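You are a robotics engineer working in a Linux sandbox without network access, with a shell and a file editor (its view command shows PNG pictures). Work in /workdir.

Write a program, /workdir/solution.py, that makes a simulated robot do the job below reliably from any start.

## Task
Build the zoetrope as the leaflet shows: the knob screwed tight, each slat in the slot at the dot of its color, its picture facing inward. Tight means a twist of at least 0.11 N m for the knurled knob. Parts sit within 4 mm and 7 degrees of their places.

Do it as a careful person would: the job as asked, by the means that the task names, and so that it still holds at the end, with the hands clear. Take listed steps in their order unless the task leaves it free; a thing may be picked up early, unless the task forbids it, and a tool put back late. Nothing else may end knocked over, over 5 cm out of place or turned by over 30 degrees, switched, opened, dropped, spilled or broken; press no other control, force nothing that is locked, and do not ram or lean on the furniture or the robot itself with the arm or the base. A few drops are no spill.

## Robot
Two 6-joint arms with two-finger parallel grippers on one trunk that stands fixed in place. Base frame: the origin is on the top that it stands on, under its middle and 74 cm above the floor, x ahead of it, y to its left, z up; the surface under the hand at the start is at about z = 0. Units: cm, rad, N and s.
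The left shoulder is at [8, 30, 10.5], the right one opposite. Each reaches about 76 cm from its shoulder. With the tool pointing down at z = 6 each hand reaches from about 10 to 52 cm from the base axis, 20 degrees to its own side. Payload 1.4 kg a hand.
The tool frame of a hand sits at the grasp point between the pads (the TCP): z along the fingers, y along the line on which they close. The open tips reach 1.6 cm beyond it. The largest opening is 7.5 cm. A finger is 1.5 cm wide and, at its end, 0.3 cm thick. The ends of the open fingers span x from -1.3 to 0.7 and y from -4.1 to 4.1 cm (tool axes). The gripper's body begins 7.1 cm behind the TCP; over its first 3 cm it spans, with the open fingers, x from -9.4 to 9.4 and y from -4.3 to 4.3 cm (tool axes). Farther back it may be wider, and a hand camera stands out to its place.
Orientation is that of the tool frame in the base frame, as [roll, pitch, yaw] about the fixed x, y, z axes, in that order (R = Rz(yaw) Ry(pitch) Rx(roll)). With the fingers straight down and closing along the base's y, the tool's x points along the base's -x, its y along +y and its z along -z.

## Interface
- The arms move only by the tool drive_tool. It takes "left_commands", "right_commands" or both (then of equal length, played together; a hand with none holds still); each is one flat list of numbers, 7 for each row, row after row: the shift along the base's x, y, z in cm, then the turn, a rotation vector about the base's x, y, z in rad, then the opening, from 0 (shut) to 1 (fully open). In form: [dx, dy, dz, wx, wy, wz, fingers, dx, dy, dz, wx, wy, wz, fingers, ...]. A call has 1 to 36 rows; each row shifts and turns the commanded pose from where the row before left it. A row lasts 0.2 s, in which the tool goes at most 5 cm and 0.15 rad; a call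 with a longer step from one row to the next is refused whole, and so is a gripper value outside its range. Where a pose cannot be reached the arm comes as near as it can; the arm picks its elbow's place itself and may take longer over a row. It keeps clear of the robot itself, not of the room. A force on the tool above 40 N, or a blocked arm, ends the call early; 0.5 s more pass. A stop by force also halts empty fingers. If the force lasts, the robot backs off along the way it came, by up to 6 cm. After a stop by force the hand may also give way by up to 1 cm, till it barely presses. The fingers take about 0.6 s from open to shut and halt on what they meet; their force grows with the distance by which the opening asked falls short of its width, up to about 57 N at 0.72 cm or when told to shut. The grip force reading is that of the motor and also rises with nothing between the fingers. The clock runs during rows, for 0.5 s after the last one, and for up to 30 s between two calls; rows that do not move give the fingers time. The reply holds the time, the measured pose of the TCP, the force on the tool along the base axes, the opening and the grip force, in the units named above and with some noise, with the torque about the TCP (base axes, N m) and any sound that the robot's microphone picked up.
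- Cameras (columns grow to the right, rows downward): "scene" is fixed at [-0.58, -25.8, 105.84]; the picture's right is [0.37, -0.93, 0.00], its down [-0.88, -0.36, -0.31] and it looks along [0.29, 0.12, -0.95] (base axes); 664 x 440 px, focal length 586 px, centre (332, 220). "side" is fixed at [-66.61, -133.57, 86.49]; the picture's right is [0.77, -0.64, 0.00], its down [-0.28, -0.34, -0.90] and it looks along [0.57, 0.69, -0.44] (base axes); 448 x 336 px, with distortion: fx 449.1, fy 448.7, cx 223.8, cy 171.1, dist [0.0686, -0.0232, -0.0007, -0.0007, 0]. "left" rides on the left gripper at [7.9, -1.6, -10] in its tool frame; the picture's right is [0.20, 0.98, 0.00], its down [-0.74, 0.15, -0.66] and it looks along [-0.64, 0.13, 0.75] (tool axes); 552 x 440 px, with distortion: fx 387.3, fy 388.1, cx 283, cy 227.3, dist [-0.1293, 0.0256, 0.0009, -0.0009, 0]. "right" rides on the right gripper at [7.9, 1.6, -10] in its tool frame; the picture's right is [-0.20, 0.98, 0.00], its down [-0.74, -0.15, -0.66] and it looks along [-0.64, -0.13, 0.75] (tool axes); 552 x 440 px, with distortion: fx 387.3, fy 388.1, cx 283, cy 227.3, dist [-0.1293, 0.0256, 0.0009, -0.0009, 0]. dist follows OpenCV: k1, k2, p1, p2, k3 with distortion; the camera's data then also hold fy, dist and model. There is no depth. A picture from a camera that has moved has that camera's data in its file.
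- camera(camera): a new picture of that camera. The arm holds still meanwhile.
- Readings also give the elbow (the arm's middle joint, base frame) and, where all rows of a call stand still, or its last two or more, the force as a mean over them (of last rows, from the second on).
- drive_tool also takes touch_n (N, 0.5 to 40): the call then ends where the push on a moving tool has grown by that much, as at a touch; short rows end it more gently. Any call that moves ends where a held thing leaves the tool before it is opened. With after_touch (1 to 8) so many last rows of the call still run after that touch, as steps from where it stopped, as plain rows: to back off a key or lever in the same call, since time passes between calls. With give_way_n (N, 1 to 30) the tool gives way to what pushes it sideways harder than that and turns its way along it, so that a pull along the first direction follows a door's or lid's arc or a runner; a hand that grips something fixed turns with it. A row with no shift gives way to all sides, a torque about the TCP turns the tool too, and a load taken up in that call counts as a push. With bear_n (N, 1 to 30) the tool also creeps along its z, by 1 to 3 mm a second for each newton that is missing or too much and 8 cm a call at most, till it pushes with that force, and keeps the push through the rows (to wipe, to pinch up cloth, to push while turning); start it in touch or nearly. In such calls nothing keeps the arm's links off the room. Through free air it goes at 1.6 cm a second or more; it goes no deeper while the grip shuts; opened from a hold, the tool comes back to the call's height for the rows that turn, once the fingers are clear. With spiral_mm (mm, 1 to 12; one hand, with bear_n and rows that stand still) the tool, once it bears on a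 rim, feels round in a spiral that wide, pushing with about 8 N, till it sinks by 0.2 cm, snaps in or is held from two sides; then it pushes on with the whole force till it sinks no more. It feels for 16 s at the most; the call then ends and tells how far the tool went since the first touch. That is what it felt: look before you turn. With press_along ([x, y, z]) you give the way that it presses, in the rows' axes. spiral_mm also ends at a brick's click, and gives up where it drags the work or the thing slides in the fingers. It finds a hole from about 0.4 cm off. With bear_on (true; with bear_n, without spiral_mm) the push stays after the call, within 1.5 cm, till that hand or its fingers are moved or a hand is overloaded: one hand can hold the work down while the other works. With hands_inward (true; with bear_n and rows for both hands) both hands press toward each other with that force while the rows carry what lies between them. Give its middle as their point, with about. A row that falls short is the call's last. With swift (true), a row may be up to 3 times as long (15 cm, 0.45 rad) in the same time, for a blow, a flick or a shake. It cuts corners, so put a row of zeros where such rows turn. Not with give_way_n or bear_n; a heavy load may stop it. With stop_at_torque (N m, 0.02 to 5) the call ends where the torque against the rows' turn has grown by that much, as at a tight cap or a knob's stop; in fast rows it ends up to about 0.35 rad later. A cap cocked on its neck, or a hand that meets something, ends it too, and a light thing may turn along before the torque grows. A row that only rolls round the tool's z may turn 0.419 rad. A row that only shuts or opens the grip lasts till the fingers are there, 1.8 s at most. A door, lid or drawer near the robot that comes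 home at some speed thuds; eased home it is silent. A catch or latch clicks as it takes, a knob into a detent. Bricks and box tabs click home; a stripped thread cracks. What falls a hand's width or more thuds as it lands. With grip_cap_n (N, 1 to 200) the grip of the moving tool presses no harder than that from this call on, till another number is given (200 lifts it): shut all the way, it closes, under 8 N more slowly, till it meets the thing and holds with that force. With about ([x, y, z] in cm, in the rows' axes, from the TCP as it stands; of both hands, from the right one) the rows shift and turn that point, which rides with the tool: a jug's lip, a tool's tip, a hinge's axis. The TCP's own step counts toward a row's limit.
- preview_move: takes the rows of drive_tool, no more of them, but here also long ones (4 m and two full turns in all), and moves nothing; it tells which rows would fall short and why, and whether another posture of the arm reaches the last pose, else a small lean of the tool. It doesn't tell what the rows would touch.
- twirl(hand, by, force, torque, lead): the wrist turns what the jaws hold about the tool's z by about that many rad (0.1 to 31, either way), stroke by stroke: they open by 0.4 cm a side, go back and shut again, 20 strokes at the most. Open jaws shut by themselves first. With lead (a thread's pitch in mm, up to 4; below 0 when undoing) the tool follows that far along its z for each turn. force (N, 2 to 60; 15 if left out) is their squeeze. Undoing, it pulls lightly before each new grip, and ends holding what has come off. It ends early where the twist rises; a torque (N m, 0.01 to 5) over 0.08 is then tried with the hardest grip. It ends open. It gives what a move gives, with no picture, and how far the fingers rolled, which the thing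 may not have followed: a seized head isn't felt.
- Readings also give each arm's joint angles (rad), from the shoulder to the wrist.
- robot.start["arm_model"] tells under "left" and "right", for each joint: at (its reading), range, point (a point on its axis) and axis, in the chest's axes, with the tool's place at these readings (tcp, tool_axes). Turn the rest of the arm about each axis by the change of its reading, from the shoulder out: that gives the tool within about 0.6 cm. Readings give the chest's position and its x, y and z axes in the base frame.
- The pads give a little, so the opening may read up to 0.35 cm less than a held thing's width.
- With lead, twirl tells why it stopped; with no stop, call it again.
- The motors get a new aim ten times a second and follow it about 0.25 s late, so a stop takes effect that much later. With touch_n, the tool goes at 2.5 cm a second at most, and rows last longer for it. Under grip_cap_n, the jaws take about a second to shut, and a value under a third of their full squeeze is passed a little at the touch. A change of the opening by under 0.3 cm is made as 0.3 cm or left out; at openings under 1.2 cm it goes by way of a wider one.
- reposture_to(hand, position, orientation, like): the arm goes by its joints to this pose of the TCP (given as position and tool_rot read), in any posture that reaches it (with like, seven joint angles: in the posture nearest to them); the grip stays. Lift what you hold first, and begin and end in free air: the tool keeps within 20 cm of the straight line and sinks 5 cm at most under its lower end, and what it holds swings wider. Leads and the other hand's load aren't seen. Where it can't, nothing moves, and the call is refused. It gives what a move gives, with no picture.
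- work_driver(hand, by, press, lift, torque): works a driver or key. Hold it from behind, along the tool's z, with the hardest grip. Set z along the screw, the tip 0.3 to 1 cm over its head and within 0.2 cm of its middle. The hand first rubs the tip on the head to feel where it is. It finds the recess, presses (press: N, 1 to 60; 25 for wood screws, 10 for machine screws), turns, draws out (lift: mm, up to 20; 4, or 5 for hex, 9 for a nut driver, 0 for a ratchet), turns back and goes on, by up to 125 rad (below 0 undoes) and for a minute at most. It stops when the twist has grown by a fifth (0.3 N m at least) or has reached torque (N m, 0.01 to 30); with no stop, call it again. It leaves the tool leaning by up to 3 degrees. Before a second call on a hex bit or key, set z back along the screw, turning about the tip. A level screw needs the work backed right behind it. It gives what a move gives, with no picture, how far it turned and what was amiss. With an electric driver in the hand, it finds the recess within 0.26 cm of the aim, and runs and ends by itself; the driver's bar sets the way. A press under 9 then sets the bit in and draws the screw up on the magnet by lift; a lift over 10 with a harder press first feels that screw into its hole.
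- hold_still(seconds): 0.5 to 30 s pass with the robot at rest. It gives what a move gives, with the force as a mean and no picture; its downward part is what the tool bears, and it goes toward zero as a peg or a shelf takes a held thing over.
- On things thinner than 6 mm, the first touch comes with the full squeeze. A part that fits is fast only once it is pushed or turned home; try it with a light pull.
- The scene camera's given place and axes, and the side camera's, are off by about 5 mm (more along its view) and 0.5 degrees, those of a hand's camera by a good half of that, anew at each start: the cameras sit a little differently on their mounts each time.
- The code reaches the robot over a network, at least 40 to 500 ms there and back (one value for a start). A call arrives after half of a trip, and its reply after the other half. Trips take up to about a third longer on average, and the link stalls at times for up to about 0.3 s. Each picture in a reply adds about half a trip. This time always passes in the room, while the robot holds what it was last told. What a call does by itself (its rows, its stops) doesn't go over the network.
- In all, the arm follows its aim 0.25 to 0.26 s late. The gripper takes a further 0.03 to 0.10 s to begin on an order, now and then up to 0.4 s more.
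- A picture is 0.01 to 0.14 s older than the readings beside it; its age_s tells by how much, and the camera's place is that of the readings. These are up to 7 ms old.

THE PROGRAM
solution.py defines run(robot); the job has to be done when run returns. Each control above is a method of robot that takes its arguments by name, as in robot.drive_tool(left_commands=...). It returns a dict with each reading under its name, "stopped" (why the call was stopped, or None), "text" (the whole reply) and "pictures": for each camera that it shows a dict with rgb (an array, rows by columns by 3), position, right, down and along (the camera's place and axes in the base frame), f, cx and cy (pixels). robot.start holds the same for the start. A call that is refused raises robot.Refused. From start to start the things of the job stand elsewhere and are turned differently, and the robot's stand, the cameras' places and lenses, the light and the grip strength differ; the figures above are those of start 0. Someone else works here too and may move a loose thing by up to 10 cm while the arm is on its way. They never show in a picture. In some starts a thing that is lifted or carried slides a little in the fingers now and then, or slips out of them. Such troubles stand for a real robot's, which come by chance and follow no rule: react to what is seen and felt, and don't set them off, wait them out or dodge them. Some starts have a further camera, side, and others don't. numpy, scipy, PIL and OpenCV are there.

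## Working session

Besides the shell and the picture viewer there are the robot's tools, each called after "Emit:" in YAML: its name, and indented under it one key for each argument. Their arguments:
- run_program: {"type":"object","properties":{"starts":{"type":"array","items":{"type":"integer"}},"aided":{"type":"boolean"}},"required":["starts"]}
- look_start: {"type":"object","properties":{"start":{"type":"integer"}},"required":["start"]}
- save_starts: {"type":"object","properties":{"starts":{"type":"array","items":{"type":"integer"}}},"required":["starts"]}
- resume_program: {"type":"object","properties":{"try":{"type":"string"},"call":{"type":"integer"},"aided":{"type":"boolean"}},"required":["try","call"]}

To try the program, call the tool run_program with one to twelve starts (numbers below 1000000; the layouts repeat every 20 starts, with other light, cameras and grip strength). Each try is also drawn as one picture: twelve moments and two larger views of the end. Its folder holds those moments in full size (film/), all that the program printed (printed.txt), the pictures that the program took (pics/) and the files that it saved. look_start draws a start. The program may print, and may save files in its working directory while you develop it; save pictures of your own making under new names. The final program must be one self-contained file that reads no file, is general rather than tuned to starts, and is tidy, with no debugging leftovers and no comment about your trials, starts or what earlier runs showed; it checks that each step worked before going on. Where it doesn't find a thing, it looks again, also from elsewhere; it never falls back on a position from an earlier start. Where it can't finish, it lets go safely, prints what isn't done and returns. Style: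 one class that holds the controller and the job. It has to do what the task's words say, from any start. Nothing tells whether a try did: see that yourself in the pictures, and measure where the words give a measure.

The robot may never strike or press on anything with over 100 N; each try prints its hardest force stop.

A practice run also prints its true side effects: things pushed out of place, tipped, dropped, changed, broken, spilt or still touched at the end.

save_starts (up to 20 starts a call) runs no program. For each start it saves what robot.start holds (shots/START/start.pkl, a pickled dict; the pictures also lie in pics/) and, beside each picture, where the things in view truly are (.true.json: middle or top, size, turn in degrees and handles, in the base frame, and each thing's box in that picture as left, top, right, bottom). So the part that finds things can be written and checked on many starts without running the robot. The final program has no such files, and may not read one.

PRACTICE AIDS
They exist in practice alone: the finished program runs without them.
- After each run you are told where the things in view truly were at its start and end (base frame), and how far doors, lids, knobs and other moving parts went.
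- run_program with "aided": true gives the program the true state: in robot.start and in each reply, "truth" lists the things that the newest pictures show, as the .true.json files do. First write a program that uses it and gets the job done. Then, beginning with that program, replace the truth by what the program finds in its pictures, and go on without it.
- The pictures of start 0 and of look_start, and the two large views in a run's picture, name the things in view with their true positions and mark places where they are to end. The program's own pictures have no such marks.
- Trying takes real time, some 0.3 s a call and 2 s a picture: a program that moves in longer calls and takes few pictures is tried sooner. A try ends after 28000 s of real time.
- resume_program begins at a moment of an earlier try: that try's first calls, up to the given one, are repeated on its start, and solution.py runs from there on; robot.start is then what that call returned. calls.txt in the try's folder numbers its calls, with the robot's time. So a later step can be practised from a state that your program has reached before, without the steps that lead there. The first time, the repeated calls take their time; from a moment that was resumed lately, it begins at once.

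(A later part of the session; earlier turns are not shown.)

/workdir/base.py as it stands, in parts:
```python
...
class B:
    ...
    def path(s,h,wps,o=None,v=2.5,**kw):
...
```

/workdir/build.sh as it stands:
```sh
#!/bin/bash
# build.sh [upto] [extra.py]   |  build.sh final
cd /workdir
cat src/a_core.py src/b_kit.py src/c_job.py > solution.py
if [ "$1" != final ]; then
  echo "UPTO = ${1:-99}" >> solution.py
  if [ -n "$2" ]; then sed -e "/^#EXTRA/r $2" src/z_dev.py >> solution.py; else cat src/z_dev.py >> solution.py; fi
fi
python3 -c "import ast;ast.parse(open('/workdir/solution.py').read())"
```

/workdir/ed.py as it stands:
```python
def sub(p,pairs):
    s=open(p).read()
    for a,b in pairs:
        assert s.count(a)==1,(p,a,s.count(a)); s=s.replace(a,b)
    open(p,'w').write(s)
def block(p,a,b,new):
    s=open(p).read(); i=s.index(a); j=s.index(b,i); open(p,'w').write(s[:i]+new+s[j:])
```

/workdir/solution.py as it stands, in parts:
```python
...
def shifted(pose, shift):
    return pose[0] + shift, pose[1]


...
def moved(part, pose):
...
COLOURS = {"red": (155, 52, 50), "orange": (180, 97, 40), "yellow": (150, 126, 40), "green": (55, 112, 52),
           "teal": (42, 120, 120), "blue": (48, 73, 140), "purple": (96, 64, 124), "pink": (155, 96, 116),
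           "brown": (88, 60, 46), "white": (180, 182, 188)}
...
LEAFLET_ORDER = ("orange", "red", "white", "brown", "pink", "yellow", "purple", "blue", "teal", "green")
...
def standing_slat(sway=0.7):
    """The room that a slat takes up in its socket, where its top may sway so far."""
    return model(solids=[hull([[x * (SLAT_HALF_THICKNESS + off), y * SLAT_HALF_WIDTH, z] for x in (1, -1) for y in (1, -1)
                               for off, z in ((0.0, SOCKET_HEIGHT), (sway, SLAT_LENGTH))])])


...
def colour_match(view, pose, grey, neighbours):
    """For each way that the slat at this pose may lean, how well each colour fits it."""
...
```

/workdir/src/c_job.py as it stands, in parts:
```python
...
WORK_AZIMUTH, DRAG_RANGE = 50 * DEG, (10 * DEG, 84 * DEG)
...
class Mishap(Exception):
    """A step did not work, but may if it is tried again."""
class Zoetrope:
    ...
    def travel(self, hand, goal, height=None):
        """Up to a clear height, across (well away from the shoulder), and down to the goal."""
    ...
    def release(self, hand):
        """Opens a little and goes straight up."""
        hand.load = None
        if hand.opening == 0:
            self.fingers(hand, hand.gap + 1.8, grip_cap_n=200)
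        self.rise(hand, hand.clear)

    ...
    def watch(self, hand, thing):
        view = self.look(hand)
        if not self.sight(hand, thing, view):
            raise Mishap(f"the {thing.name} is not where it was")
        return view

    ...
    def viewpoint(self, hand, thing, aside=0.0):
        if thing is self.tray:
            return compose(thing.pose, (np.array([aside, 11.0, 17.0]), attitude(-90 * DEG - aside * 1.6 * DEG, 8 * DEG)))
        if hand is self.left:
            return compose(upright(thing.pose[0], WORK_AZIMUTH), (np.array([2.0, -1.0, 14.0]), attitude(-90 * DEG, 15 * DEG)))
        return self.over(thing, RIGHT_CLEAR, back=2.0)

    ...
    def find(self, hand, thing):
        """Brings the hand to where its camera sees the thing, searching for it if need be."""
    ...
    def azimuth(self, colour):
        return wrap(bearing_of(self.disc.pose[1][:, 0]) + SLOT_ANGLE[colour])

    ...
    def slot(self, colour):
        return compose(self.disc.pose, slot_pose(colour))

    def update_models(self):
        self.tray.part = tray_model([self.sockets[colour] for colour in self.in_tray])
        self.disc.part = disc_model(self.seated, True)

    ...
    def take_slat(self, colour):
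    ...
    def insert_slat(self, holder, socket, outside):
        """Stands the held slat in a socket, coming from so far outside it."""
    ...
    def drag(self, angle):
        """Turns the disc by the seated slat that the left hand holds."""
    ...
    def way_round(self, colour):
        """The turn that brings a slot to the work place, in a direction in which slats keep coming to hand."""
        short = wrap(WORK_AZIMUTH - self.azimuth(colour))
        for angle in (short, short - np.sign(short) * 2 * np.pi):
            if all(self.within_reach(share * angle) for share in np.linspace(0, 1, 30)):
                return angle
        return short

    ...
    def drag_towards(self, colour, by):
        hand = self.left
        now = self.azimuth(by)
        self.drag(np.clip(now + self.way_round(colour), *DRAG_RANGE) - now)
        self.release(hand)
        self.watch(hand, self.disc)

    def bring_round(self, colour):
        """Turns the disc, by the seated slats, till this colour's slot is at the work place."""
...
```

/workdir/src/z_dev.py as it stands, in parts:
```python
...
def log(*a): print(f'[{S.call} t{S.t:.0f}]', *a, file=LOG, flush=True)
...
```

```bash
cd /workdir && sed -n 400,800p src/c_job.py; cat src/z_dev.py
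```

```text
        thing.home = thing.home or source

        def put_back():
            self.travel(hand, self.carrying(source, source[0][2] + 1.5), hand.clear + 1)
            self.move(hand, self.carrying(source, source[0][2] - 0.5), step=0.5, touch_n=8)

        self.take(hand, thing, source, put_back)

    def set_upright(self, thing):
        """Lifts a fallen brass part, tips it most of the way back and lets it down where it first stood."""
        hand, form = self.right, thing.tipped

        def stance(point, heading, lean, above):
            turn = attitude(heading, lean)
            return at_height(point, np.clip(point[2], 0, TRAY_FLOOR) + BRASS_RADIUS + above) - 1.05 * turn[:, 2], turn

        top = bearing_of(form.pose[1][:, 0])
        ways = [(top + flip, sign * lean) for lean in (TIP_LEAN, TIP_LEAN / 2, 0) for flip, sign in ((np.pi, 1), (0, -1))]
        for k, (heading, lean) in enumerate(ways):
            if all(self.reaches(hand, stance(form.pose[0], heading, lean, above)) for above in (0, 3)):
                break
        self.travel(hand, stance(form.pose[0], heading, lean, 3))
        self.watch(hand, form)
        self.move(hand, stance(form.pose[0], heading, lean, 2), stance(form.pose[0], heading, lean, 0), step=0.5, touch_n=8)
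        self.grasp(hand, form)
        thing.pose, thing.tipped = thing.home, None
        side = np.sign(wrap(heading - bearing_of(form.pose[0] - hand.arm.points[0])))
        sideways = bearing_of(thing.home[0] - hand.arm.points[0]) + side * 60 * DEG, TIP_LEAN * (1 if k % 2 else -1)
        self.travel(hand, stance(thing.home[0], *sideways, 2), CARRY_HEIGHT + 2)
        self.move(hand, stance(thing.home[0], *sideways, 0.15), step=0.5, touch_n=8)
        self.release(hand)

    def carrying(self, place, height):
        """The right tool's pose that holds its part upright over a place."""
        point, axes = self.right.load.grip
        turn = self.downward(place[0])
        turn = swing(turn @ axes[:, 2], Z) @ turn
        return at_height(place[0], height) - turn @ point, turn

    def place_foot(self):
        """Sets the foot where both hands can work on it."""
        hand, foot = self.right, self.foot
        goal = upright([WORK_X, min(self.tray.pose[0][1] - TRAY_HALF_WIDTH - 9, -7), 0])
        self.find(hand, foot)
        if apart(foot.pose, goal) < 1.5:
            return
        self.pick(foot, 6.0)
        hand.load.put_back = lambda: self.move(hand, (at_height(self.tool(hand)[0], point[2] - 0.2), turn), step=0.4)
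        point, turn = self.tool(hand)
        self.go(hand, (point + 1.8 * Z, turn), step=0.6)
        self.go(hand, (at_height(goal[0], point[2] + 1.3), turn), step=1.2)
        hand.load.put_back()
        foot.pose = upright(at_height(self.tool(hand)[0], 0))
        self.release(hand)
        self.find(hand, foot)
        if apart(foot.pose, goal) > 2.5:
            raise Mishap("the foot is not at the work place")

    def lower(self, seat):
        """Lowers the held part to its seat, feeling round for the hole where it is held up."""
        hand = self.right
        for _ in range(3):
            drop = self.held(hand)[0][2] - seat + 0.9
            touched = self.move(hand, shifted(self.tool(hand), -drop * Z), step=0.5, touch_n=8)
            self.check_hold(hand)
            self.look(hand)
            above = self.held(hand)[0][2] - seat
            if not touched or above < -0.45:
                break
            if above < 0.3:
                return
            self.drive(hand, [np.zeros(6)] * 2, bear_n=8, spiral_mm=6)
        raise Mishap(f"the {hand.load.thing.name} doesn't go onto the spindle")

    def sits(self, thing, axis, seat):
        """Whether the picture shows the part on the spindle, at the height of its seat."""
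        hand = self.right
        self.travel(hand, self.viewpoint(hand, axis))
        view = self.look(hand)
        rough = upright(at_height(axis.pose[0], seat))
        if not thing.brass:
            rough = self.rough_place(view, thing, rough, 1.0)[1]
        found = self.exact_place(view, thing, rough)
        if found.share < 0.6 or apart(found.pose, rough) > 1 or abs(found.pose[0][2] - seat) > 0.4:
            return False
        thing.pose, thing.height = upright(at_height(found.pose[0], seat), bearing_of(found.pose[1][:, 0])), seat
        return True

    def mount(self, thing, grip_height, axis, seat):
        """Puts a part onto the spindle; axis is the thing that shows where the spindle is."""
        hand = self.right
        if thing.released and self.sits(thing, axis, seat):
            return
        self.find(hand, axis)
        self.home_in(hand, axis, lambda: self.over(axis, SPINDLE_TIP + 3), 0.3)
        underside = PLATE_THICKNESS if thing is self.disc else 0
        self.pick(thing, grip_height)
        self.rise(hand, CARRY_HEIGHT)
        self.look(hand)
        away = unit(at_height(thing.pose[0] - axis.pose[0], 0))
        if apart(thing.pose, axis.pose) > 22:
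            self.travel(hand, self.carrying(shifted(axis.pose, 18 * away), self.held(hand)[0][2]), CARRY_HEIGHT)
        self.travel(hand, self.carrying(axis.pose, SPINDLE_TIP + underside + 1.8), hand.clear + 1)
        for _ in range(5):
            if thing.brass:
                self.watch(hand, axis)
            else:
                self.look(hand)
            goal = self.carrying(axis.pose, SPINDLE_TIP + underside + 0.4)
            if apart(goal, self.tool(hand)) < 0.1 and abs(goal[0][2] - self.tool(hand)[0][2]) < 0.3:
                break
            self.go(hand, goal)
        self.lower(seat)
        self.release(hand)
        thing.released = True
        if not self.sits(thing, axis, seat):
            raise Mishap(f"the {thing.name} is not seen on the spindle")

    def mount_bearing(self):
        self.find(self.right, self.disc)
        self.mount(self.bearing, TRAY_FLOOR + 1.9, self.foot, COLLAR_TOP)
        self.foot.part = joined(self.foot.part, model(solids=[post(1.3, COLLAR_TOP, COLLAR_TOP + BEARING_HEIGHT)]))

    def mount_disc(self):
        self.mount(self.disc, TRAY_FLOOR + 2.6, self.foot, MOUNTED_PLATE)

    def mount_knob(self):
        self.mount(self.knob, TRAY_FLOOR + 1.9, self.disc, THREAD_START)
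        self.disc.part = disc_model(with_knob=True)

    def tighten_knob(self):
        hand, disc = self.right, self.disc
        self.find(hand, disc)
        for turns in range(12):
            self.home_in(hand, disc, lambda: self.over(disc, max(THREAD_START - 0.16 * turns, KNOB_SEAT) + 1.9), 0.15, touch_n=12)
            reply = self.note(self.robot.twirl(hand=hand.name, by=10, force=15, torque=KNOB_TORQUE, lead=1.0))
            self.fingers(hand, 4.8)
            if "twist" in (reply["stopped"] or ""):
                self.rise(hand, hand.clear)
                if self.sits(self.knob, disc, KNOB_SEAT):
                    return
                break
        raise Mishap("the knob is not tight on its seat")

    def azimuth(self, colour):
        return wrap(bearing_of(self.disc.pose[1][:, 0]) + SLOT_ANGLE[colour])

    def turn_by_hub(self):
        """Turns the bare disc till the first slot faces the left arm."""
        hand, disc = self.right, self.disc
        for _ in range(5):
            hand.opening = 5.5 / 7.5
            self.find(hand, disc)
            needed = wrap(WORK_AZIMUTH - self.azimuth(LEAFLET_ORDER[0]))
            if abs(needed) < 6 * DEG:
                self.park(hand)
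                return
            angle = np.clip(needed, -100 * DEG, 100 * DEG)
            turn = rot((35 * DEG - angle / 2) * Z) @ self.downward(disc.pose[0])
            self.home_in(hand, disc, lambda: (at_height(disc.pose[0], hand.clear - 1), turn), 0.4)
            self.home_in(hand, disc, lambda: (at_height(disc.pose[0], MOUNTED_PLATE + 2.9), turn), 0.15, touch_n=12)
            self.grasp(hand, disc, grip_cap_n=20)
            self.go(hand, (self.tool(hand)[0], rot(angle * Z) @ turn))
            disc.pose = disc.pose[0], rot(angle * Z) @ disc.pose[1]
            self.release(hand)
        raise Mishap("the disc doesn't turn")

    # ------------------------------------------------------------ slats

    def colour_scores(self, view):
        """How well each colour fits the slat in each of the tray's sockets."""
        tray = self.tray
        sockets = [compose(tray.pose, upright(spot)) for spot in TRAY_SOCKETS]
        self.grey = np.median(pixels(view.tone, project(view, probes_in_sight(view, tray.part, tray.pose)[:, 1])), axis=0)
        slats = [moved(standing_slat(), socket).solids[0] for socket in sockets]
        vivid = [0.5 if colour == "white" else 1 for colour in COLOURS]
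        return np.array([max(colour_match(view, socket, self.grey, slats[:k] + slats[k + 1:]), key=lambda row: max(row * vivid))
                         for k, socket in enumerate(sockets)])

    def sort_slats(self):
        """Tells which colour stands in which socket of the tray.

        How the tray seems to shift between the side views also shows the hand's error about the vertical.
        """
        hand, tray = self.left, self.tray
        self.find(hand, tray)
        scores, seen = 0, []
        for aside in (0, 6, -7):
            self.travel(hand, self.viewpoint(hand, tray, aside))
            scores = scores + self.colour_scores(self.watch(hand, tray))
            seen.append((self.tool(hand)[0], tray.pose[0]))
        sockets, colours = linear_sum_assignment(-scores)
        if np.sort(scores[sockets, colours])[1] < 0.5:
            raise Mishap("the slats' colours are not clear")
        self.sockets = {list(COLOURS)[colour]: socket for socket, colour in zip(sockets, colours)}
        walked, drift = np.subtract(seen[2], seen[1])
        turn = rot(np.clip(wrap(bearing_of(walked) - bearing_of(walked - drift)), -0.12, 0.12) * Z)
        hand.known_errors = [(where, (turn @ error[0], error[1]), doubt) for where, error, doubt in hand.known_errors]
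        tray.pose = seen[2][0] + turn @ (tray.pose[0] - seen[2][0]), turn @ tray.pose[1]
        self.watch(hand, tray)
        self.park(hand)

    def socket(self, colour):
        return compose(self.tray.pose, upright(TRAY_SOCKETS[self.sockets[colour]]))

    def slot(self, colour):
        return compose(self.disc.pose, slot_pose(colour))

    def update_models(self):
        self.tray.part = tray_model([self.sockets[colour] for colour in self.in_tray])
        self.disc.part = disc_model(self.seated, True)

    def reach_slat(self, holder, socket, gap, back=0.0):
        """Sets the open fingers round the top of the slat in a socket, after a look from so far back."""
        hand = self.left
        hand.opening = gap / 7.5

        def stance(above, behind=0.0):
            return compose(socket(), shifted(SLAT_GRIP, above * Z + behind * Y))

        self.travel(hand, stance(4.3, back))
        if not self.sight(hand, holder, self.look(hand)):
            self.find(hand, holder)
            self.travel(hand, stance(4.3, back))
            self.watch(hand, holder)
        if apart(self.tool(hand), stance(4.3, back)) > 0.5:
            self.home_in(hand, holder, lambda: stance(4.3, back), 0.3)
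        if back:
            self.go(hand, stance(4.3))
        self.home_in(hand, holder, lambda: stance(0), 0.15, touch_n=12)

    def take_slat(self, colour):
        hand = self.left
        self.reach_slat(self.tray, lambda: self.socket(colour), 3.6, max(0, -1.2 * TRAY_SOCKETS[self.sockets[colour]][1]))

        def put_back():
            self.insert_slat(self.tray, lambda: self.socket(colour), 0)
            self.in_tray.append(colour)
            self.update_models()

        point, axes = compose(invert(self.tool(hand)), self.socket(colour))
        between_pads = point * [1, 0, 1], swing(axes[:, 0], np.sign(axes[1, 0]) * Y) @ axes
        self.take(hand, self.slat, self.socket(colour), put_back)
        hand.load.first_grip = hand.load.grip = between_pads
        self.in_tray.remove(colour)
        self.update_models()
        self.go(hand, shifted(self.tool(hand), 2.2 * Z), step=0.6)

    def insert_slat(self, holder, socket, outside):
        """Stands the held slat in a socket, coming from so far outside it."""
        hand = self.left

        def stance(out, above):
            return compose(compose(socket(), upright([out, 0, SOCKET_HEIGHT + above])), invert(hand.load.grip))

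        self.travel(hand, stance(outside, 2.2), SLAT_CLEAR)
        self.watch(hand, holder)
        if strain(hand.arm, self.as_read(hand, stance(0, 0.6))) > 5 * DEG:
            raise Mishap("the slot is out of the left hand's reach")
        self.home_in(hand, holder, lambda: stance(0.6 * outside, 1.2), 0.5)
        for aside in (0, 0, -0.08, 0.08, -0.16, 0.16, -0.24, 0.24):
            self.home_in(hand, holder, lambda: stance(aside, 0.6), 0.08)
            self.move(hand, shifted(self.tool(hand), -(SOCKET_HEIGHT + 1.3) * Z), step=0.4, touch_n=8)
            self.check_hold(hand)
            self.watch(hand, holder)
            if abs(self.held(hand)[0][2] - holder.height) < 0.4 and apart(self.held(hand), socket()) < 0.4:
                return
            self.rise(hand, stance(0, 0.6)[0][2])
        raise Mishap(f"the slat doesn't go into the {holder.name}")

    def drag(self, angle):
        """Turns the disc by the seated slat that the left hand holds."""
        hand, disc = self.left, self.disc
        axis = upright(disc.pose[0])
        local = compose(invert(axis), shifted(self.tool(hand), 0.15 * Z))
        count = 1 + int(abs(angle) / (5 * DEG))
        disc.pose = disc.pose[0], rot(angle * Z) @ disc.pose[1]
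        self.go(hand, *[compose(upright(axis[0], angle * (k + 1) / count), local) for k in range(count)])

    def way_round(self, colour):
        """The turn that brings a slot to the work place, in a direction in which slats keep coming to hand."""
        short = wrap(WORK_AZIMUTH - self.azimuth(colour))
        for angle in (short, short - np.sign(short) * 2 * np.pi):
            if all(self.within_reach(share * angle) for share in np.linspace(0, 1, 30)):
                return angle
        return short

    def within_reach(self, turn=0.0):
        return [c for c in self.seated if DRAG_RANGE[0] - 3 * DEG < wrap(self.azimuth(c) + turn) < DRAG_RANGE[1] + 5 * DEG]

    def drag_towards(self, colour, by):
        hand = self.left
        now = self.azimuth(by)
        self.drag(np.clip(now + self.way_round(colour), *DRAG_RANGE) - now)
        self.release(hand)
        self.watch(hand, self.disc)

    def bring_round(self, colour):
        """Turns the disc, by the seated slats, till this colour's slot is at the work place."""
        for _ in range(8):
            if abs(wrap(WORK_AZIMUTH - self.azimuth(colour))) < 12 * DEG:
                return
            if not self.seated:
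                self.park(self.left)
                self.turn_by_hub()
                continue
            if not self.within_reach():
                break
            handle = (min if self.way_round(colour) > 0 else max)(self.within_reach(), key=self.azimuth)
            self.reach_slat(self.disc, lambda: self.slot(handle), 2.8)
            self.grasp(self.left, self.slat)
            self.drag_towards(colour, handle)
        raise Mishap("the disc doesn't turn")

    def mount_slat(self, colour):
        hand = self.left
        if colour in self.seated:
            return
        if not hand.load:
            if colour not in self.in_tray:
                raise Mishap(f"the {colour} slat is lost")
            self.bring_round(colour)
            self.take_slat(colour)
        self.insert_slat(self.disc, lambda: self.slot(colour), 2.5)
        hand.load = None
        self.seated.append(colour)
        self.update_models()
        following = [c for c in LEAFLET_ORDER if c not in self.seated]
        if following:
            self.drag_towards(following[0], colour)
        else:
            self.release(hand)

    # ------------------------------------------------------------ the whole job

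    def steps(self):
        return [("calibrating the cameras", self.prepare), ("sorting the slats", self.sort_slats),
                ("placing the foot", self.place_foot), ("mounting the bearing", self.mount_bearing),
                ("mounting the disc", self.mount_disc), ("mounting the knob", self.mount_knob),
                ("tightening the knob", self.tighten_knob), ("turning the disc", self.turn_by_hub),
                *[(f"mounting the {c} slat", lambda c=c: self.mount_slat(c)) for c in LEAFLET_ORDER]]

    def free_hands(self):
        """Puts back what the hands hold and takes them up and out of the work."""
        for hand in self.hands:
            if hand.load:
                hand.load.put_back()
            self.release(hand)

    def attempt(self, name, step):
        try:
            step()
            return True
        except (Mishap, self.robot.Refused) as trouble:
            print(f"{name}: {trouble}")
            return False

    def complete(self, name, step):
        for _ in range(ATTEMPTS):
            if self.attempt(name, step):
                return True
            self.attempt("freeing the hands", self.free_hands)
        return False

    def run(self):
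        left_over = self.steps()
        while left_over and self.complete(*left_over[0]):
            left_over.pop(0)
        for hand in self.hands:
            self.attempt("clearing away", lambda: self.park(hand))
        print("Not done: " + ", ".join(name for name, _ in left_over) if left_over else "The zoetrope is built.")


def run(robot):
    Zoetrope(robot).run()


# ======== dev harness
import pickle, sys, traceback, time
np.set_printoptions(precision=2, suppress=True, linewidth=200)
LOG = open('log.txt', 'w'); FITS = []; EVENTS = []; S = Record(step='', found=[], call=0, t=0, truth={}, truths=[], shots=[])
def log(*a): print(f'[{S.call} t{S.t:.0f}]', *a, file=LOG, flush=True)
def caller(n=2):
    f = sys._getframe(n); out = []
    while f and len(out) < 4:
        if f.f_code.co_name not in ('<lambda>', 'drive', 'move', 'go', 'run', 'method', 'exact_place', '<genexpr>'): out.append(f.f_code.co_name)
        f = f.f_back
    return '<'.join(out[:3])
class Spy:
    def __init__(s, robot): s.r = robot; s.start = robot.start; s.Refused = robot.Refused; s.tr(robot.start)
    def tr(s, r):
        t = r.get('truth')
        if t:
            S.truth.update({x['name']: x for x in t}); S.truths.append((S.call, t))
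    def __getattr__(s, n):
        def method(**kw):
            r = getattr(s.r, n)(**kw); S.call += 1; S.t = r.get('t', S.t); s.tr(r)
            if n == 'camera': S.shots.append(S.call)
            if 't' in r:
                h = kw.get('hand') or ('left' if 'left_commands' in kw else 'right')
                rows = np.array(kw.get(h + '_commands', [0] * 7)).reshape(-1, 7)
                extra = [l for l in r['text'].split('\n') if not l.startswith(('t:', 'left_', 'right_', 'chest', 'left joints allow', 'right joints allow', 'truth'))]
                log(n if n != 'drive_tool' else '', h[0], caller(), len(rows), 'd', rows[:, :3].sum(0), 'p', r[h + '_position'], 'F', r[h + '_wrist_force'], 'o', r[h + '_opening'],
                    {k: v for k, v in kw.items() if 'commands' not in k} or '', extra or '', r['stopped'] or '')
            return r
        return method
_fit = fit; _make_view = make_view
def make_view(picture):
    v = _make_view(picture); v.call = S.call; return v
def fit(view, part, prior, spread, reaches, start=None, pivot=None):
    r = _fit(view, part, prior, spread, reaches, start, pivot); d = compose(invert(prior), r.pose)
    r.index = len(FITS); FITS.append(dict(call=view.call, who=caller(), view={k: v for k, v in vars(view).items() if k not in ('rgb', 'tone', 'free')}, part=part, prior=prior, spread=spread, reaches=reaches, start=start, pivot=pivot, result=r))
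    if 'calibrate' in caller(): log('    fit', len(FITS) - 1, 'pic', view.call, caller(), 'p', r.pose[0], 'd', d[0], (rotvec(d[1]) / DEG).round(1), 'share %.2f' % r.share, r.count)
    return r
class Dev(Zoetrope):
    def exact_place(self, view, thing, rough):
        r = Zoetrope.exact_place(view, thing, rough); d = compose(invert(rough), r.pose)
        S.last = r; S.found.append(r)
        if 0: log('    fit', r.index, 'pic', view.call, thing.name, 'p', r.pose[0], 'd', d[0], (rotvec(d[1]) / DEG).round(1), 'share %.2f' % r.share, r.count, 'merit %.0f' % r.merit)
        return r
    def colour_scores(self, view):
        sc = super().colour_scores(view); S.scores = S.scores + sc; return sc
    def sort_slats(self):
        S.scores = 0; super().sort_slats(); want = ['teal','pink','yellow','purple','red','white','green','brown','blue','orange']
        m = S.scores[:, [list(COLOURS).index(c) for c in want]]; d = np.diag(m)
        ok = [self.sockets[c] for c in want] == list(range(10)); log('SORT', ok, d, 'margin %.2f' % (d[:, None] + d - m - m.T + 9 * np.eye(10)).min())
        if not ok: print('SORT WRONG')
    def follow_load(self, hand, view):
        n = len(FITS); super().follow_load(hand, view); d = compose(invert(hand.load.first_grip), hand.load.grip)
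        r = best(f['result'] for f in FITS[n + hand.load.thing.brass:])
        EVENTS.append(dict(kind='load', call=view.call, index=r.index, name=hand.load.thing.name, step=S.step, tool=self.tool(hand), first=hand.load.first_grip, grip=hand.load.grip))
        log('  load', r.index, 'pic', view.call, hand.load.thing.name, 'p', self.held(hand)[0], 'd', d[0], (rotvec(d[1]) / DEG).round(1), 'share %.2f' % r.share, r.count)
    def sits(self, thing, axis, seat):
        ok = super().sits(thing, axis, seat); r = S.last; log('  sits', thing.name, ok, r.pose[0], 'seat', seat, 'share %.2f' % r.share); return ok
    def attempt(self, name, step):
        def f():
            try: step()
            except (Mishap, self.robot.Refused) as e: log('MISHAP', name, e); raise
        return super().attempt(name, f)
    def sight(self, hand, thing, view, *a, **k):
        m = len(S.found); ok = super().sight(hand, thing, view, *a, **k)
        r = max(S.found[m:], key=lambda r: r.share)
        EVENTS.append(dict(kind='sight', call=view.call, index=r.index, name=thing.name, ok=ok, step=S.step, tool=self.tool(hand), pose=thing.pose, error=hand.error, hand=hand.name, who=caller()))
        log('  sight', r.index, thing.name, ok, '%.2f' % r.share, r.count, thing.pose[0], 'yaw %.1f' % (bearing_of(thing.pose[1][:, 0]) / DEG), 'err', (rotvec(hand.error[0]) / DEG).round(1), '%.2f' % hand.error[1], 'tool', self.tool(hand)[0], 'dbt %.3f' % view.doubt, 'RE' * (len(S.found) > m + 1)); return ok
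    def steps(self):
        def wrapped(name, step):
            def f():
                S.step = name; log('=====', name); step(); LOG.flush()
            return f
        return [(n, wrapped(n, s)) for n, s in super().steps()][:UPTO]
#EXTRA
def run(robot):
    job = None
    try:
        job = Dev(Spy(robot)); job.run()
    except Exception:
        log(traceback.format_exc()); print('EXC', traceback.format_exc().splitlines()[-1])
    keep = {e['index'] for e in EVENTS}
    for i, f in enumerate(FITS):
        if i not in keep and 'calibrate' not in f['who'] and 'sits' not in f['who']: FITS[i] = None
    pickle.dump(dict(fits=FITS, events=EVENTS, truths=S.truths, shots=S.shots), open('fits.pkl', 'wb'))
```

```bash
cd /workdir && cat > /tmp/e1.py <<'EOF'
import sys; sys.path.insert(0,'/workdir')
from ed import *
p='src/c_job.py'
block(p,"    def drag_towards(self, colour, by):","    def bring_round(self, colour):",'''    def drag_towards(self, colour, by):
        now = self.azimuth(by)
        self.drag(np.clip(now + self.way_round(colour), *DRAG_RANGE) - now)

''')
sub(p,[("""            self.drag_towards(colour, handle)
""","""            self.drag_towards(colour, handle)
            self.release(self.left)
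            self.watch(self.left, self.disc)
""")])
block(p,"    def mount_slat(self, colour):","    # ------------------------------------------------------------ the whole job",'''    def stands(self, colour, view):
        """Whether the picture shows the slat of this colour standing in its slot."""
        neighbours = [moved(standing_slat(0.4), self.slot(c)).solids[0] for c in self.seated if c != colour]
        return colour_match(view, self.slot(colour), self.grey, neighbours)[:, list(COLOURS).index(colour)].max() > 0.3

    def check_slat(self, colour):
        hand, disc = self.left, self.disc
        if self.stands(colour, self.watch(hand, disc)):
            return
        for aside in (0, 4, -4):
            self.travel(hand, shifted(self.viewpoint(hand, disc), aside * X + 4 * Z))
            if self.stands(colour, self.watch(hand, disc)):
                return
        raise Mishap(f"the {colour} slat is not seen in its slot")

    def mount_slat(self, colour):
        hand = self.left
        if colour in self.in_tray:
            self.bring_round(colour)
            self.take_slat(colour)
        if hand.load:
            self.insert_slat(self.disc, lambda: self.slot(colour), 2.5)
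            hand.load = None
            self.seated.append(colour)
            self.update_models()
            following = [c for c in LEAFLET_ORDER if c not in self.seated]
            if following:
                self.drag_towards(following[0], colour)
            self.release(hand)
        elif colour in self.seated:
            self.find(hand, self.disc)
        else:
            raise Mishap(f"the {colour} slat is lost")
        self.check_slat(colour)

''')
sub('src/z_dev.py',[("    def attempt(self, name, step):","""    def stands(self, colour, view):
        nb = [moved(standing_slat(0.4), self.slot(c)).solids[0] for c in self.seated if c != colour]
        log('  STANDS', colour, '%.2f' % colour_match(view, self.slot(colour), self.grey, nb)[:, list(COLOURS).index(colour)].max()); return super().stands(colour, view)
    def attempt(self, name, step):""")])
EOF
python3 /tmp/e1.py && grep -n "ATTEMPTS" src/*.py x_tip.py && ./build.sh && tail -5 solution.py && cat t_stat.py
```

```text
src/c_job.py:11:ATTEMPTS = 5
src/c_job.py:773:        for _ in range(ATTEMPTS):
        log(traceback.format_exc()); print('EXC', traceback.format_exc().splitlines()[-1])
    keep = {e['index'] for e in EVENTS}
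    for i, f in enumerate(FITS):
        if i not in keep and 'calibrate' not in f['who'] and 'sits' not in f['who']: FITS[i] = None
    pickle.dump(dict(fits=FITS, events=EVENTS, truths=S.truths, shots=S.shots), open('fits.pkl', 'wb'))
import sys,glob,pickle,re
from fv import *
for d in sorted(sum((glob.glob(f'runs/{r}*') for r in sys.argv[1:]),[])):
    R=Run(d); ev=R.D['events']; L=open(d+'/log.txt').read()
    sl={}
    for e in ev:
        if e['kind']=='load':
            dd=compose(invert(e['first']),e['grip']); k=e['step'].split()[2][:3]
            sl[k]=min(sl.get(k,0),dd[0][2])
    ts=[R.fits[e['index']]['result'] for e in ev if e['kind']=='sight' and e['ok']]
    T=R.truth(10**6); off=[]
    if 'slotted disc' in T:
        c=np.array(T['slotted disc']['centre']); off=[np.hypot(*(np.array(x['centre'])-c)[:2])-6.853 for n,x in T.items() if n.endswith('slat') and x['centre'][2]>10]
    print(d[5:],'slides',{k:round(v,1) for k,v in sl.items() if v<-0.25},'RE',L.count(' RE'),'touch',L.count('force on the tool changed'),'mincount',min(r.count for r in ts),'minshare %.2f'%min(r.share for r in ts),'rad %.2f..%.2f'%(min(off+[0]),max(off+[0])),'inserts',len(re.findall(r'l insert_slat',L)))
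```

Emit:
run_program:
  starts: [43,6,171,108,150,234,255,276]
  aided: true

```text
start 43: the program ran to its end; ended at 809 s after 518 calls; force stops 0; side effects: none; picture: runs/021_start43/film.png
truly, at the start (base frame, cm): zoetrope foot middle [33.1, -17.5, 4.6], turned 143.0 degrees; brass bearing middle [25.4, -39.0, 1.1], turned 95.0 degrees; slotted disc middle [39.3, -42.7, 1.9], turned -85.0 degrees; red slat middle [32.1, 9.9, 5.4], turned -88.0 degrees; orange slat middle [45.0, 17.4, 5.4], turned -88.0 degrees; yellow slat middle [25.3, 16.6, 5.4], turned -88.0 degrees; green slat middle [38.7, 10.2, 5.4], turned -88.0 degrees; teal slat middle [25.8, 2.6, 5.4], turned -88.0 degrees; blue slat middle [45.6, 3.4, 5.4], turned -88.0 degrees; purple slat middle [32.4, 2.9, 5.4], turned -88.0 degrees; pink slat middle [25.5, 9.6, 5.4], turned -88.0 degrees; brown slat middle [38.4, 17.2, 5.4], turned -88.0 degrees; white slat middle [31.9, 16.9, 5.4], turned -88.0 degrees; knurled knob middle [26.3, -48.9, 1.5], turned 95.0 degrees; red audio plug middle [39.1, 30.4, 1.1], turned 90.0 degrees; green audio plug middle [39.1, 26.0, 1.1], turned 90.0 degrees
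truly, at the end (base frame, cm): zoetrope foot middle [20.2, -11.8, 4.6], turned 143.0 degrees; brass bearing middle [20.3, -11.9, 4.2], turned 155.0 degrees; slotted disc middle [20.2, -11.9, 6.4], turned 68.0 degrees; red slat middle [13.9, -9.3, 10.5], turned 68.0 degrees; orange slat middle [16.5, -5.9, 10.5], turned 32.0 degrees; yellow slat middle [20.7, -5.3, 10.5], turned -4.0 degrees; green slat middle [24.7, -6.6, 10.5], turned -40.0 degrees; teal slat middle [26.8, -10.2, 10.5], turned -76.0 degrees; blue slat middle [26.4, -14.4, 10.5], turned -112.0 degrees; purple slat middle [23.9, -17.8, 10.5], turned -148.0 degrees; pink slat middle [19.8, -18.7, 10.5], turned 176.0 degrees; brown slat middle [16.0, -16.9, 10.5], turned 140.0 degrees; white slat middle [13.6, -13.6, 10.5], turned 104.0 degrees; knurled knob middle [20.2, -11.8, 9.1], turned -170.0 degrees; yellow audio lead middle [31.1, 40.6, 0.6]; zoetrope tray middle [35.3, -43.1, 0.6], turned -85.0 degrees
mounting the disc: the disc slipped out of the right hand
mounting the disc: the disc is not where it was
mounting the disc: the disc slipped out of the right hand
The zoetrope is built.

start 6: the program ran to its end; ended at 926 s after 582 calls; force stops 0; side effects: none; picture: runs/021_start6/film.png
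truly, at the start (base frame, cm): zoetrope foot middle [31.0, -15.4, 4.6], turned 78.0 degrees; brass bearing middle [19.0, -34.6, 1.1], turned 93.0 degrees; slotted disc middle [32.8, -38.9, 1.9], turned -87.0 degrees; red slat middle [26.4, 19.5, 5.4], turned -90.0 degrees; orange slat middle [39.6, 26.5, 5.4], turned -90.0 degrees; yellow slat middle [19.8, 26.5, 5.4], turned -90.0 degrees; green slat middle [33.0, 19.5, 5.4], turned -90.0 degrees; teal slat middle [19.8, 12.5, 5.4], turned -90.0 degrees; blue slat middle [39.6, 12.5, 5.4], turned -90.0 degrees; purple slat middle [26.4, 12.5, 5.4], turned -90.0 degrees; pink slat middle [19.8, 19.5, 5.4], turned -90.0 degrees; brown slat middle [33.0, 26.5, 5.4], turned -90.0 degrees; white slat middle [26.4, 26.5, 5.4], turned -90.0 degrees; knurled knob middle [19.5, -44.6, 1.5], turned 93.0 degrees; green audio plug middle [34.1, 36.0, 1.1], turned 90.0 degrees; green audio plug middle [39.1, 38.4, 1.1], turned 90.0 degrees
truly, at the end (base frame, cm): zoetrope foot middle [20.2, -7.0, 4.6], turned 78.0 degrees; brass bearing middle [20.2, -7.0, 4.2], turned 150.0 degrees; slotted disc middle [20.2, -7.0, 6.4], turned 64.0 degrees; red slat middle [13.9, -4.0, 10.5], turned 64.0 degrees; orange slat middle [16.8, -0.8, 10.5], turned 28.0 degrees; yellow slat middle [21.1, -0.4, 10.5], turned -8.0 degrees; green slat middle [24.8, -2.2, 10.5], turned -44.0 degrees; teal slat middle [26.7, -5.8, 10.5], turned -80.0 degrees; blue slat middle [26.3, -9.9, 10.5], turned -116.0 degrees; purple slat middle [23.4, -13.0, 10.5], turned -151.0 degrees; pink slat middle [19.3, -13.9, 10.5], turned 172.0 degrees; brown slat middle [15.6, -11.9, 10.5], turned 136.0 degrees; white slat middle [13.4, -8.3, 10.5], turned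 100.0 degrees; knurled knob middle [20.2, -7.0, 9.1], turned -163.0 degrees; blue audio plug middle [34.1, 44.8, 1.1], turned 90.0 degrees; yellow audio plug middle [34.1, 49.2, 1.1], turned 90.0 degrees
mounting the yellow slat: the slat doesn't go into the disc
The zoetrope is built.

start 171: the program ran to its end; ended at 1059 s after 547 calls; force stops 0; side effects: none; picture: runs/021_start171/film.png
truly, at the start (base frame, cm): zoetrope foot middle [34.9, -15.2, 4.6], turned 175.0 degrees; brass bearing middle [24.7, -42.7, 1.1], turned 91.0 degrees; slotted disc middle [38.3, -47.4, 1.9], turned -89.0 degrees; red slat middle [31.0, 10.0, 5.4], turned -94.0 degrees; orange slat middle [44.6, 16.2, 5.4], turned -94.0 degrees; yellow slat middle [24.8, 17.4, 5.4], turned -94.0 degrees; green slat middle [37.6, 9.6, 5.4], turned -94.0 degrees; teal slat middle [24.0, 3.4, 5.4], turned -94.0 degrees; blue slat middle [43.8, 2.2, 5.4], turned -94.0 degrees; purple slat middle [30.6, 3.0, 5.4], turned -94.0 degrees; pink slat middle [24.4, 10.4, 5.4], turned -94.0 degrees; brown slat middle [38.0, 16.6, 5.4], turned -94.0 degrees; white slat middle [31.4, 17.0, 5.4], turned -94.0 degrees; knurled knob middle [24.9, -52.7, 1.5], turned 91.0 degrees; red audio plug middle [39.1, 30.4, 1.1], turned 90.0 degrees; green audio plug middle [39.1, 26.0, 1.1], turned 90.0 degrees
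truly, at the end (base frame, cm): zoetrope foot middle [19.7, -11.2, 4.6], turned 175.0 degrees; brass bearing middle [19.7, -11.3, 4.2], turned 119.0 degrees; slotted disc middle [19.7, -11.2, 6.4], turned 67.0 degrees; red slat middle [13.3, -8.5, 10.5], turned 67.0 degrees; orange slat middle [16.2, -5.4, 10.5], turned 31.0 degrees; yellow slat middle [20.3, -4.7, 10.5], turned -5.0 degrees; green slat middle [24.2, -6.1, 10.5], turned -41.0 degrees; teal slat middle [26.3, -9.8, 10.5], turned -77.0 degrees; blue slat middle [25.8, -13.9, 10.5], turned -113.0 degrees; purple slat middle [23.1, -16.9, 10.5], turned -149.0 degrees; pink slat middle [19.1, -18.2, 10.5], turned 175.0 degrees; brown slat middle [15.2, -16.4, 10.5], turned 139.0 degrees; white slat middle [12.9, -12.8, 10.5], turned 103.0 degrees; knurled knob middle [19.7, -11.2, 9.1], turned -155.0 degrees; zoetrope tray middle [34.3, -47.5, 0.6], turned -89.0 degrees; yellow audio lead middle [31.1, 40.6, 0.6]
The zoetrope is built.

start 108: the program ran to its end; ended at 735 s after 489 calls; force stops 0; side effects: none; picture: runs/021_start108/film.png
truly, at the start (base frame, cm): zoetrope foot middle [34.0, -18.6, 4.6], turned -61.0 degrees; brass bearing middle [24.0, -40.6, 1.1], turned 88.0 degrees; slotted disc middle [37.3, -46.1, 1.9], turned -92.0 degrees; red slat middle [28.5, 10.2, 5.4], turned -91.0 degrees; orange slat middle [41.8, 17.1, 5.4], turned -91.0 degrees; yellow slat middle [22.0, 17.3, 5.4], turned -91.0 degrees; green slat middle [35.1, 10.1, 5.4], turned -91.0 degrees; teal slat middle [21.8, 3.3, 5.4], turned -91.0 degrees; blue slat middle [41.6, 3.1, 5.4], turned -91.0 degrees; purple slat middle [28.4, 3.2, 5.4], turned -91.0 degrees; pink slat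 middle [21.9, 10.3, 5.4], turned -91.0 degrees; brown slat middle [35.2, 17.1, 5.4], turned -91.0 degrees; white slat middle [28.6, 17.2, 5.4], turned -91.0 degrees; knurled knob middle [23.6, -50.6, 1.5], turned 88.0 degrees; red audio plug middle [39.1, 30.4, 1.1], turned 90.0 degrees; green audio plug middle [39.1, 26.0, 1.1], turned 90.0 degrees
truly, at the end (base frame, cm): zoetrope foot middle [20.8, -11.9, 4.6], turned -62.0 degrees; brass bearing middle [20.8, -11.9, 4.2], turned 158.0 degrees; slotted disc middle [20.7, -11.9, 6.4], turned 69.0 degrees; red slat middle [14.3, -9.5, 10.5], turned 69.0 degrees; orange slat middle [16.9, -6.0, 10.5], turned 33.0 degrees; yellow slat middle [21.0, -5.3, 10.5], turned -3.0 degrees; green slat middle [24.9, -6.7, 10.5], turned -39.0 degrees; teal slat middle [27.2, -10.1, 10.5], turned -75.0 degrees; blue slat middle [26.9, -14.2, 10.5], turned -111.0 degrees; purple slat middle [24.4, -17.4, 10.5], turned -147.0 degrees; pink slat middle [20.4, -18.9, 10.5], turned 177.0 degrees; brown slat middle [16.4, -17.4, 10.5], turned 141.0 degrees; white slat middle [14.0, -13.8, 10.5], turned 105.0 degrees; knurled knob middle [20.8, -11.9, 9.1], turned -168.0 degrees; zoetrope tray middle [33.3, -45.9, 0.6], turned -92.0 degrees; yellow audio lead middle [31.1, 40.6, 0.6]
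The zoetrope is built.

start 150: the program ran to its end; ended at 1122 s after 603 calls; force stops 0; side effects: none; picture: runs/021_start150/film.png
truly, at the start (base frame, cm): zoetrope foot middle [30.4, -7.9, 4.6], turned 37.0 degrees; brass bearing middle [25.0, -34.5, 1.1], turned 90.0 degrees; slotted disc middle [38.5, -39.5, 1.9], turned -90.0 degrees; red slat middle [32.0, 19.2, 5.4], turned -89.0 degrees; orange slat middle [45.1, 26.4, 5.4], turned -89.0 degrees; yellow slat middle [25.3, 26.1, 5.4], turned -89.0 degrees; green slat middle [38.6, 19.3, 5.4], turned -89.0 degrees; teal slat middle [25.6, 12.1, 5.4], turned -89.0 degrees; blue slat middle [45.4, 12.4, 5.4], turned -89.0 degrees; purple slat middle [32.2, 12.2, 5.4], turned -89.0 degrees; pink slat middle [25.4, 19.1, 5.4], turned -89.0 degrees; brown slat middle [38.3, 26.3, 5.4], turned -89.0 degrees; white slat middle [31.9, 26.2, 5.4], turned -89.0 degrees; knurled knob middle [25.0, -44.5, 1.5], turned 90.0 degrees; green audio plug middle [39.1, 36.0, 1.1], turned 90.0 degrees; green audio plug middle [44.1, 38.4, 1.1], turned 90.0 degrees
truly, at the end (base frame, cm): zoetrope foot middle [20.1, -7.9, 4.6], turned 36.0 degrees; brass bearing middle [20.1, -8.0, 4.2], turned 88.0 degrees; slotted disc middle [20.1, -8.0, 6.4], turned 66.0 degrees; red slat middle [13.9, -5.2, 10.5], turned 66.0 degrees; orange slat middle [16.8, -2.2, 10.5], turned 30.0 degrees; yellow slat middle [20.8, -1.4, 10.5], turned -6.0 degrees; green slat middle [24.8, -2.8, 10.5], turned -42.0 degrees; teal slat middle [26.7, -6.6, 10.5], turned -78.0 degrees; blue slat middle [26.3, -10.8, 10.5], turned -114.0 degrees; purple slat middle [23.5, -14.0, 10.5], turned -150.0 degrees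; pink slat middle [19.3, -14.9, 10.5], turned 174.0 degrees; brown slat middle [15.4, -13.1, 10.5], turned 138.0 degrees; white slat middle [13.2, -9.4, 10.5], turned 102.0 degrees; knurled knob middle [20.1, -7.9, 9.1], turned -163.0 degrees; blue audio lead middle [31.1, 46.2, 0.6]; red audio lead middle [31.1, 41.8, 0.6]
mounting the blue slat: the slat doesn't go into the disc
The zoetrope is built.

start 234: the program ran to its end; ended at 853 s after 437 calls; force stops 0; side effects: none; picture: runs/021_start234/film.png
truly, at the start (base frame, cm): zoetrope foot middle [25.1, -18.4, 4.6], turned -6.0 degrees; brass bearing middle [19.3, -40.3, 1.1], turned 89.0 degrees; slotted disc middle [32.8, -45.6, 1.9], turned -91.0 degrees; red slat middle [26.7, 14.4, 5.4], turned -93.0 degrees; orange slat middle [40.2, 20.7, 5.4], turned -93.0 degrees; yellow slat middle [20.5, 21.8, 5.4], turned -93.0 degrees; green slat middle [33.2, 14.1, 5.4], turned -93.0 degrees; teal slat middle [19.7, 7.8, 5.4], turned -93.0 degrees; blue slat middle [39.4, 6.7, 5.4], turned -93.0 degrees; purple slat middle [26.3, 7.4, 5.4], turned -93.0 degrees; pink slat middle [20.1, 14.8, 5.4], turned -93.0 degrees; brown slat middle [33.6, 21.1, 5.4], turned -93.0 degrees; white slat middle [27.0, 21.4, 5.4], turned -93.0 degrees; knurled knob middle [19.2, -50.3, 1.5], turned 89.0 degrees; green audio plug middle [39.1, 33.4, 1.1], turned 90.0 degrees; green audio plug middle [34.1, 31.0, 1.1], turned 90.0 degrees
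truly, at the end (base frame, cm): zoetrope foot middle [20.1, -7.3, 4.6], turned -7.0 degrees; brass bearing middle [20.1, -7.3, 4.2], turned 178.0 degrees; slotted disc middle [20.1, -7.3, 6.4], turned 69.0 degrees; red slat middle [13.7, -4.9, 10.5], turned 69.0 degrees; orange slat middle [16.2, -1.4, 10.5], turned 33.0 degrees; yellow slat middle [20.3, -0.7, 10.5], turned -3.0 degrees; green slat middle [24.4, -1.8, 10.5], turned -39.0 degrees; teal slat middle [26.4, -5.5, 10.5], turned -75.0 degrees; blue slat middle [26.4, -9.7, 10.5], turned -111.0 degrees; purple slat middle [23.8, -13.0, 10.5], turned -147.0 degrees; pink slat middle [19.7, -14.3, 10.5], turned 177.0 degrees; brown slat middle [15.7, -12.7, 10.5], turned 141.0 degrees; white slat middle [13.7, -9.0, 10.5], turned 105.0 degrees; knurled knob middle [20.1, -7.3, 9.1], turned -156.0 degrees; yellow audio plug middle [34.1, 44.2, 1.1], turned 90.0 degrees; zoetrope tray middle [28.8, -45.5, 0.6], turned -91.0 degrees
The zoetrope is built.

start 255: the program ran to its end; ended at 944 s after 441 calls; force stops 0; side effects: none; picture: runs/021_start255/film.png
truly, at the start (base frame, cm): zoetrope foot middle [33.9, -28.6, 4.6], turned -103.0 degrees; brass bearing middle [25.6, -45.3, 1.1], turned 92.0 degrees; slotted disc middle [39.2, -49.9, 1.9], turned -88.0 degrees; red slat middle [30.6, 9.9, 5.4], turned -91.0 degrees; orange slat middle [43.9, 16.7, 5.4], turned -91.0 degrees; yellow slat middle [24.1, 16.9, 5.4], turned -91.0 degrees; green slat middle [37.2, 9.8, 5.4], turned -91.0 degrees; teal slat middle [24.0, 2.9, 5.4], turned -91.0 degrees; blue slat middle [43.8, 2.7, 5.4], turned -91.0 degrees; purple slat middle [30.6, 2.9, 5.4], turned -91.0 degrees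; pink slat middle [24.0, 9.9, 5.4], turned -91.0 degrees; brown slat middle [37.3, 16.8, 5.4], turned -91.0 degrees; white slat middle [30.7, 16.9, 5.4], turned -91.0 degrees; knurled knob middle [25.9, -55.3, 1.5], turned 92.0 degrees; red audio plug middle [39.1, 30.4, 1.1], turned 90.0 degrees; green audio plug middle [39.1, 26.0, 1.1], turned 90.0 degrees
truly, at the end (base frame, cm): zoetrope foot middle [19.7, -11.8, 4.6], turned -103.0 degrees; brass bearing middle [19.7, -11.8, 4.2], turned 171.0 degrees; slotted disc middle [19.7, -11.8, 6.4], turned 68.0 degrees; red slat middle [13.2, -9.2, 10.5], turned 68.0 degrees; orange slat middle [16.2, -6.2, 10.5], turned 32.0 degrees; yellow slat middle [20.2, -5.0, 10.5], turned -4.0 degrees; green slat middle [24.1, -6.6, 10.5], turned -40.0 degrees; teal slat middle [26.1, -10.2, 10.5], turned -76.0 degrees; blue slat middle [26.0, -14.4, 10.5], turned -112.0 degrees; purple slat middle [23.3, -17.6, 10.5], turned -148.0 degrees; pink slat middle [19.2, -18.8, 10.5], turned 176.0 degrees; brown slat middle [15.2, -17.2, 10.5], turned 140.0 degrees; white slat middle [12.9, -13.5, 10.5], turned 104.0 degrees; knurled knob middle [19.7, -11.8, 9.1], turned -168.0 degrees; yellow audio lead middle [31.1, 40.6, 0.6]; zoetrope tray middle [35.2, -50.0, 0.6], turned -88.0 degrees
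The zoetrope is built.

start 276: the program ran to its end; ended at 306 s after 178 calls; force stops 0; side effects: none; picture: runs/021_start276/film.png
truly, at the start (base frame, cm): zoetrope foot middle [35.9, -17.7, 4.6], turned 132.0 degrees; brass bearing middle [20.0, -39.4, 1.1], turned 90.0 degrees; slotted disc middle [33.5, -44.4, 1.9], turned -90.0 degrees; red slat middle [26.4, 14.5, 5.4], turned -90.0 degrees; orange slat middle [39.6, 21.5, 5.4], turned -90.0 degrees; yellow slat middle [19.8, 21.5, 5.4], turned -90.0 degrees; green slat middle [33.0, 14.5, 5.4], turned -90.0 degrees; teal slat middle [19.8, 7.5, 5.4], turned -90.0 degrees; blue slat middle [39.6, 7.5, 5.4], turned -90.0 degrees; purple slat middle [26.4, 7.5, 5.4], turned -90.0 degrees; pink slat middle [19.8, 14.5, 5.4], turned -90.0 degrees; brown slat middle [33.0, 21.5, 5.4], turned -90.0 degrees; white slat middle [26.4, 21.5, 5.4], turned -90.0 degrees; knurled knob middle [20.0, -49.4, 1.5], turned 90.0 degrees; green audio plug middle [39.1, 33.4, 1.1], turned 90.0 degrees; green audio plug middle [34.1, 31.0, 1.1], turned 90.0 degrees
truly, at the end (base frame, cm): zoetrope foot middle [20.3, -7.9, 4.6], turned 134.0 degrees; brass bearing middle [20.0, -39.4, 1.1], turned 90.0 degrees; slotted disc middle [33.5, -44.4, 1.9], turned -90.0 degrees; red slat middle [26.4, 14.5, 5.4], turned -90.0 degrees; orange slat middle [39.6, 21.5, 5.4], turned -90.0 degrees; yellow slat middle [19.8, 21.5, 5.4], turned -90.0 degrees; green slat middle [33.0, 14.5, 5.4], turned -90.0 degrees; teal slat middle [19.8, 7.5, 5.4], turned -90.0 degrees; blue slat middle [39.6, 7.5, 5.4], turned -90.0 degrees; purple slat middle [26.4, 7.5, 5.4], turned -90.0 degrees; pink slat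 middle [19.8, 14.5, 5.4], turned -90.0 degrees; brown slat middle [33.0, 21.5, 5.4], turned -90.0 degrees; white slat middle [26.4, 21.5, 5.4], turned -90.0 degrees; knurled knob middle [20.0, -49.4, 1.5], turned 90.0 degrees; yellow audio plug middle [34.1, 44.2, 1.1], turned 90.0 degrees; zoetrope tray middle [29.5, -44.4, 0.6], turned -90.0 degrees
mounting the bearing: the bearing was not found
mounting the bearing: the bearing was not found
mounting the bearing: the bearing was not found
mounting the bearing: the bearing was not found
mounting the bearing: the bearing was not found
Not done: mounting the bearing, mounting the disc, mounting the knob, tightening the knob, turning the disc, mounting the orange slat, mounting the red slat, mounting the white slat, mounting the brown slat, mounting the pink slat, mounting the yellow slat, mounting the purple slat, mounting the blue slat, mounting the teal slat, mounting the green slat
```

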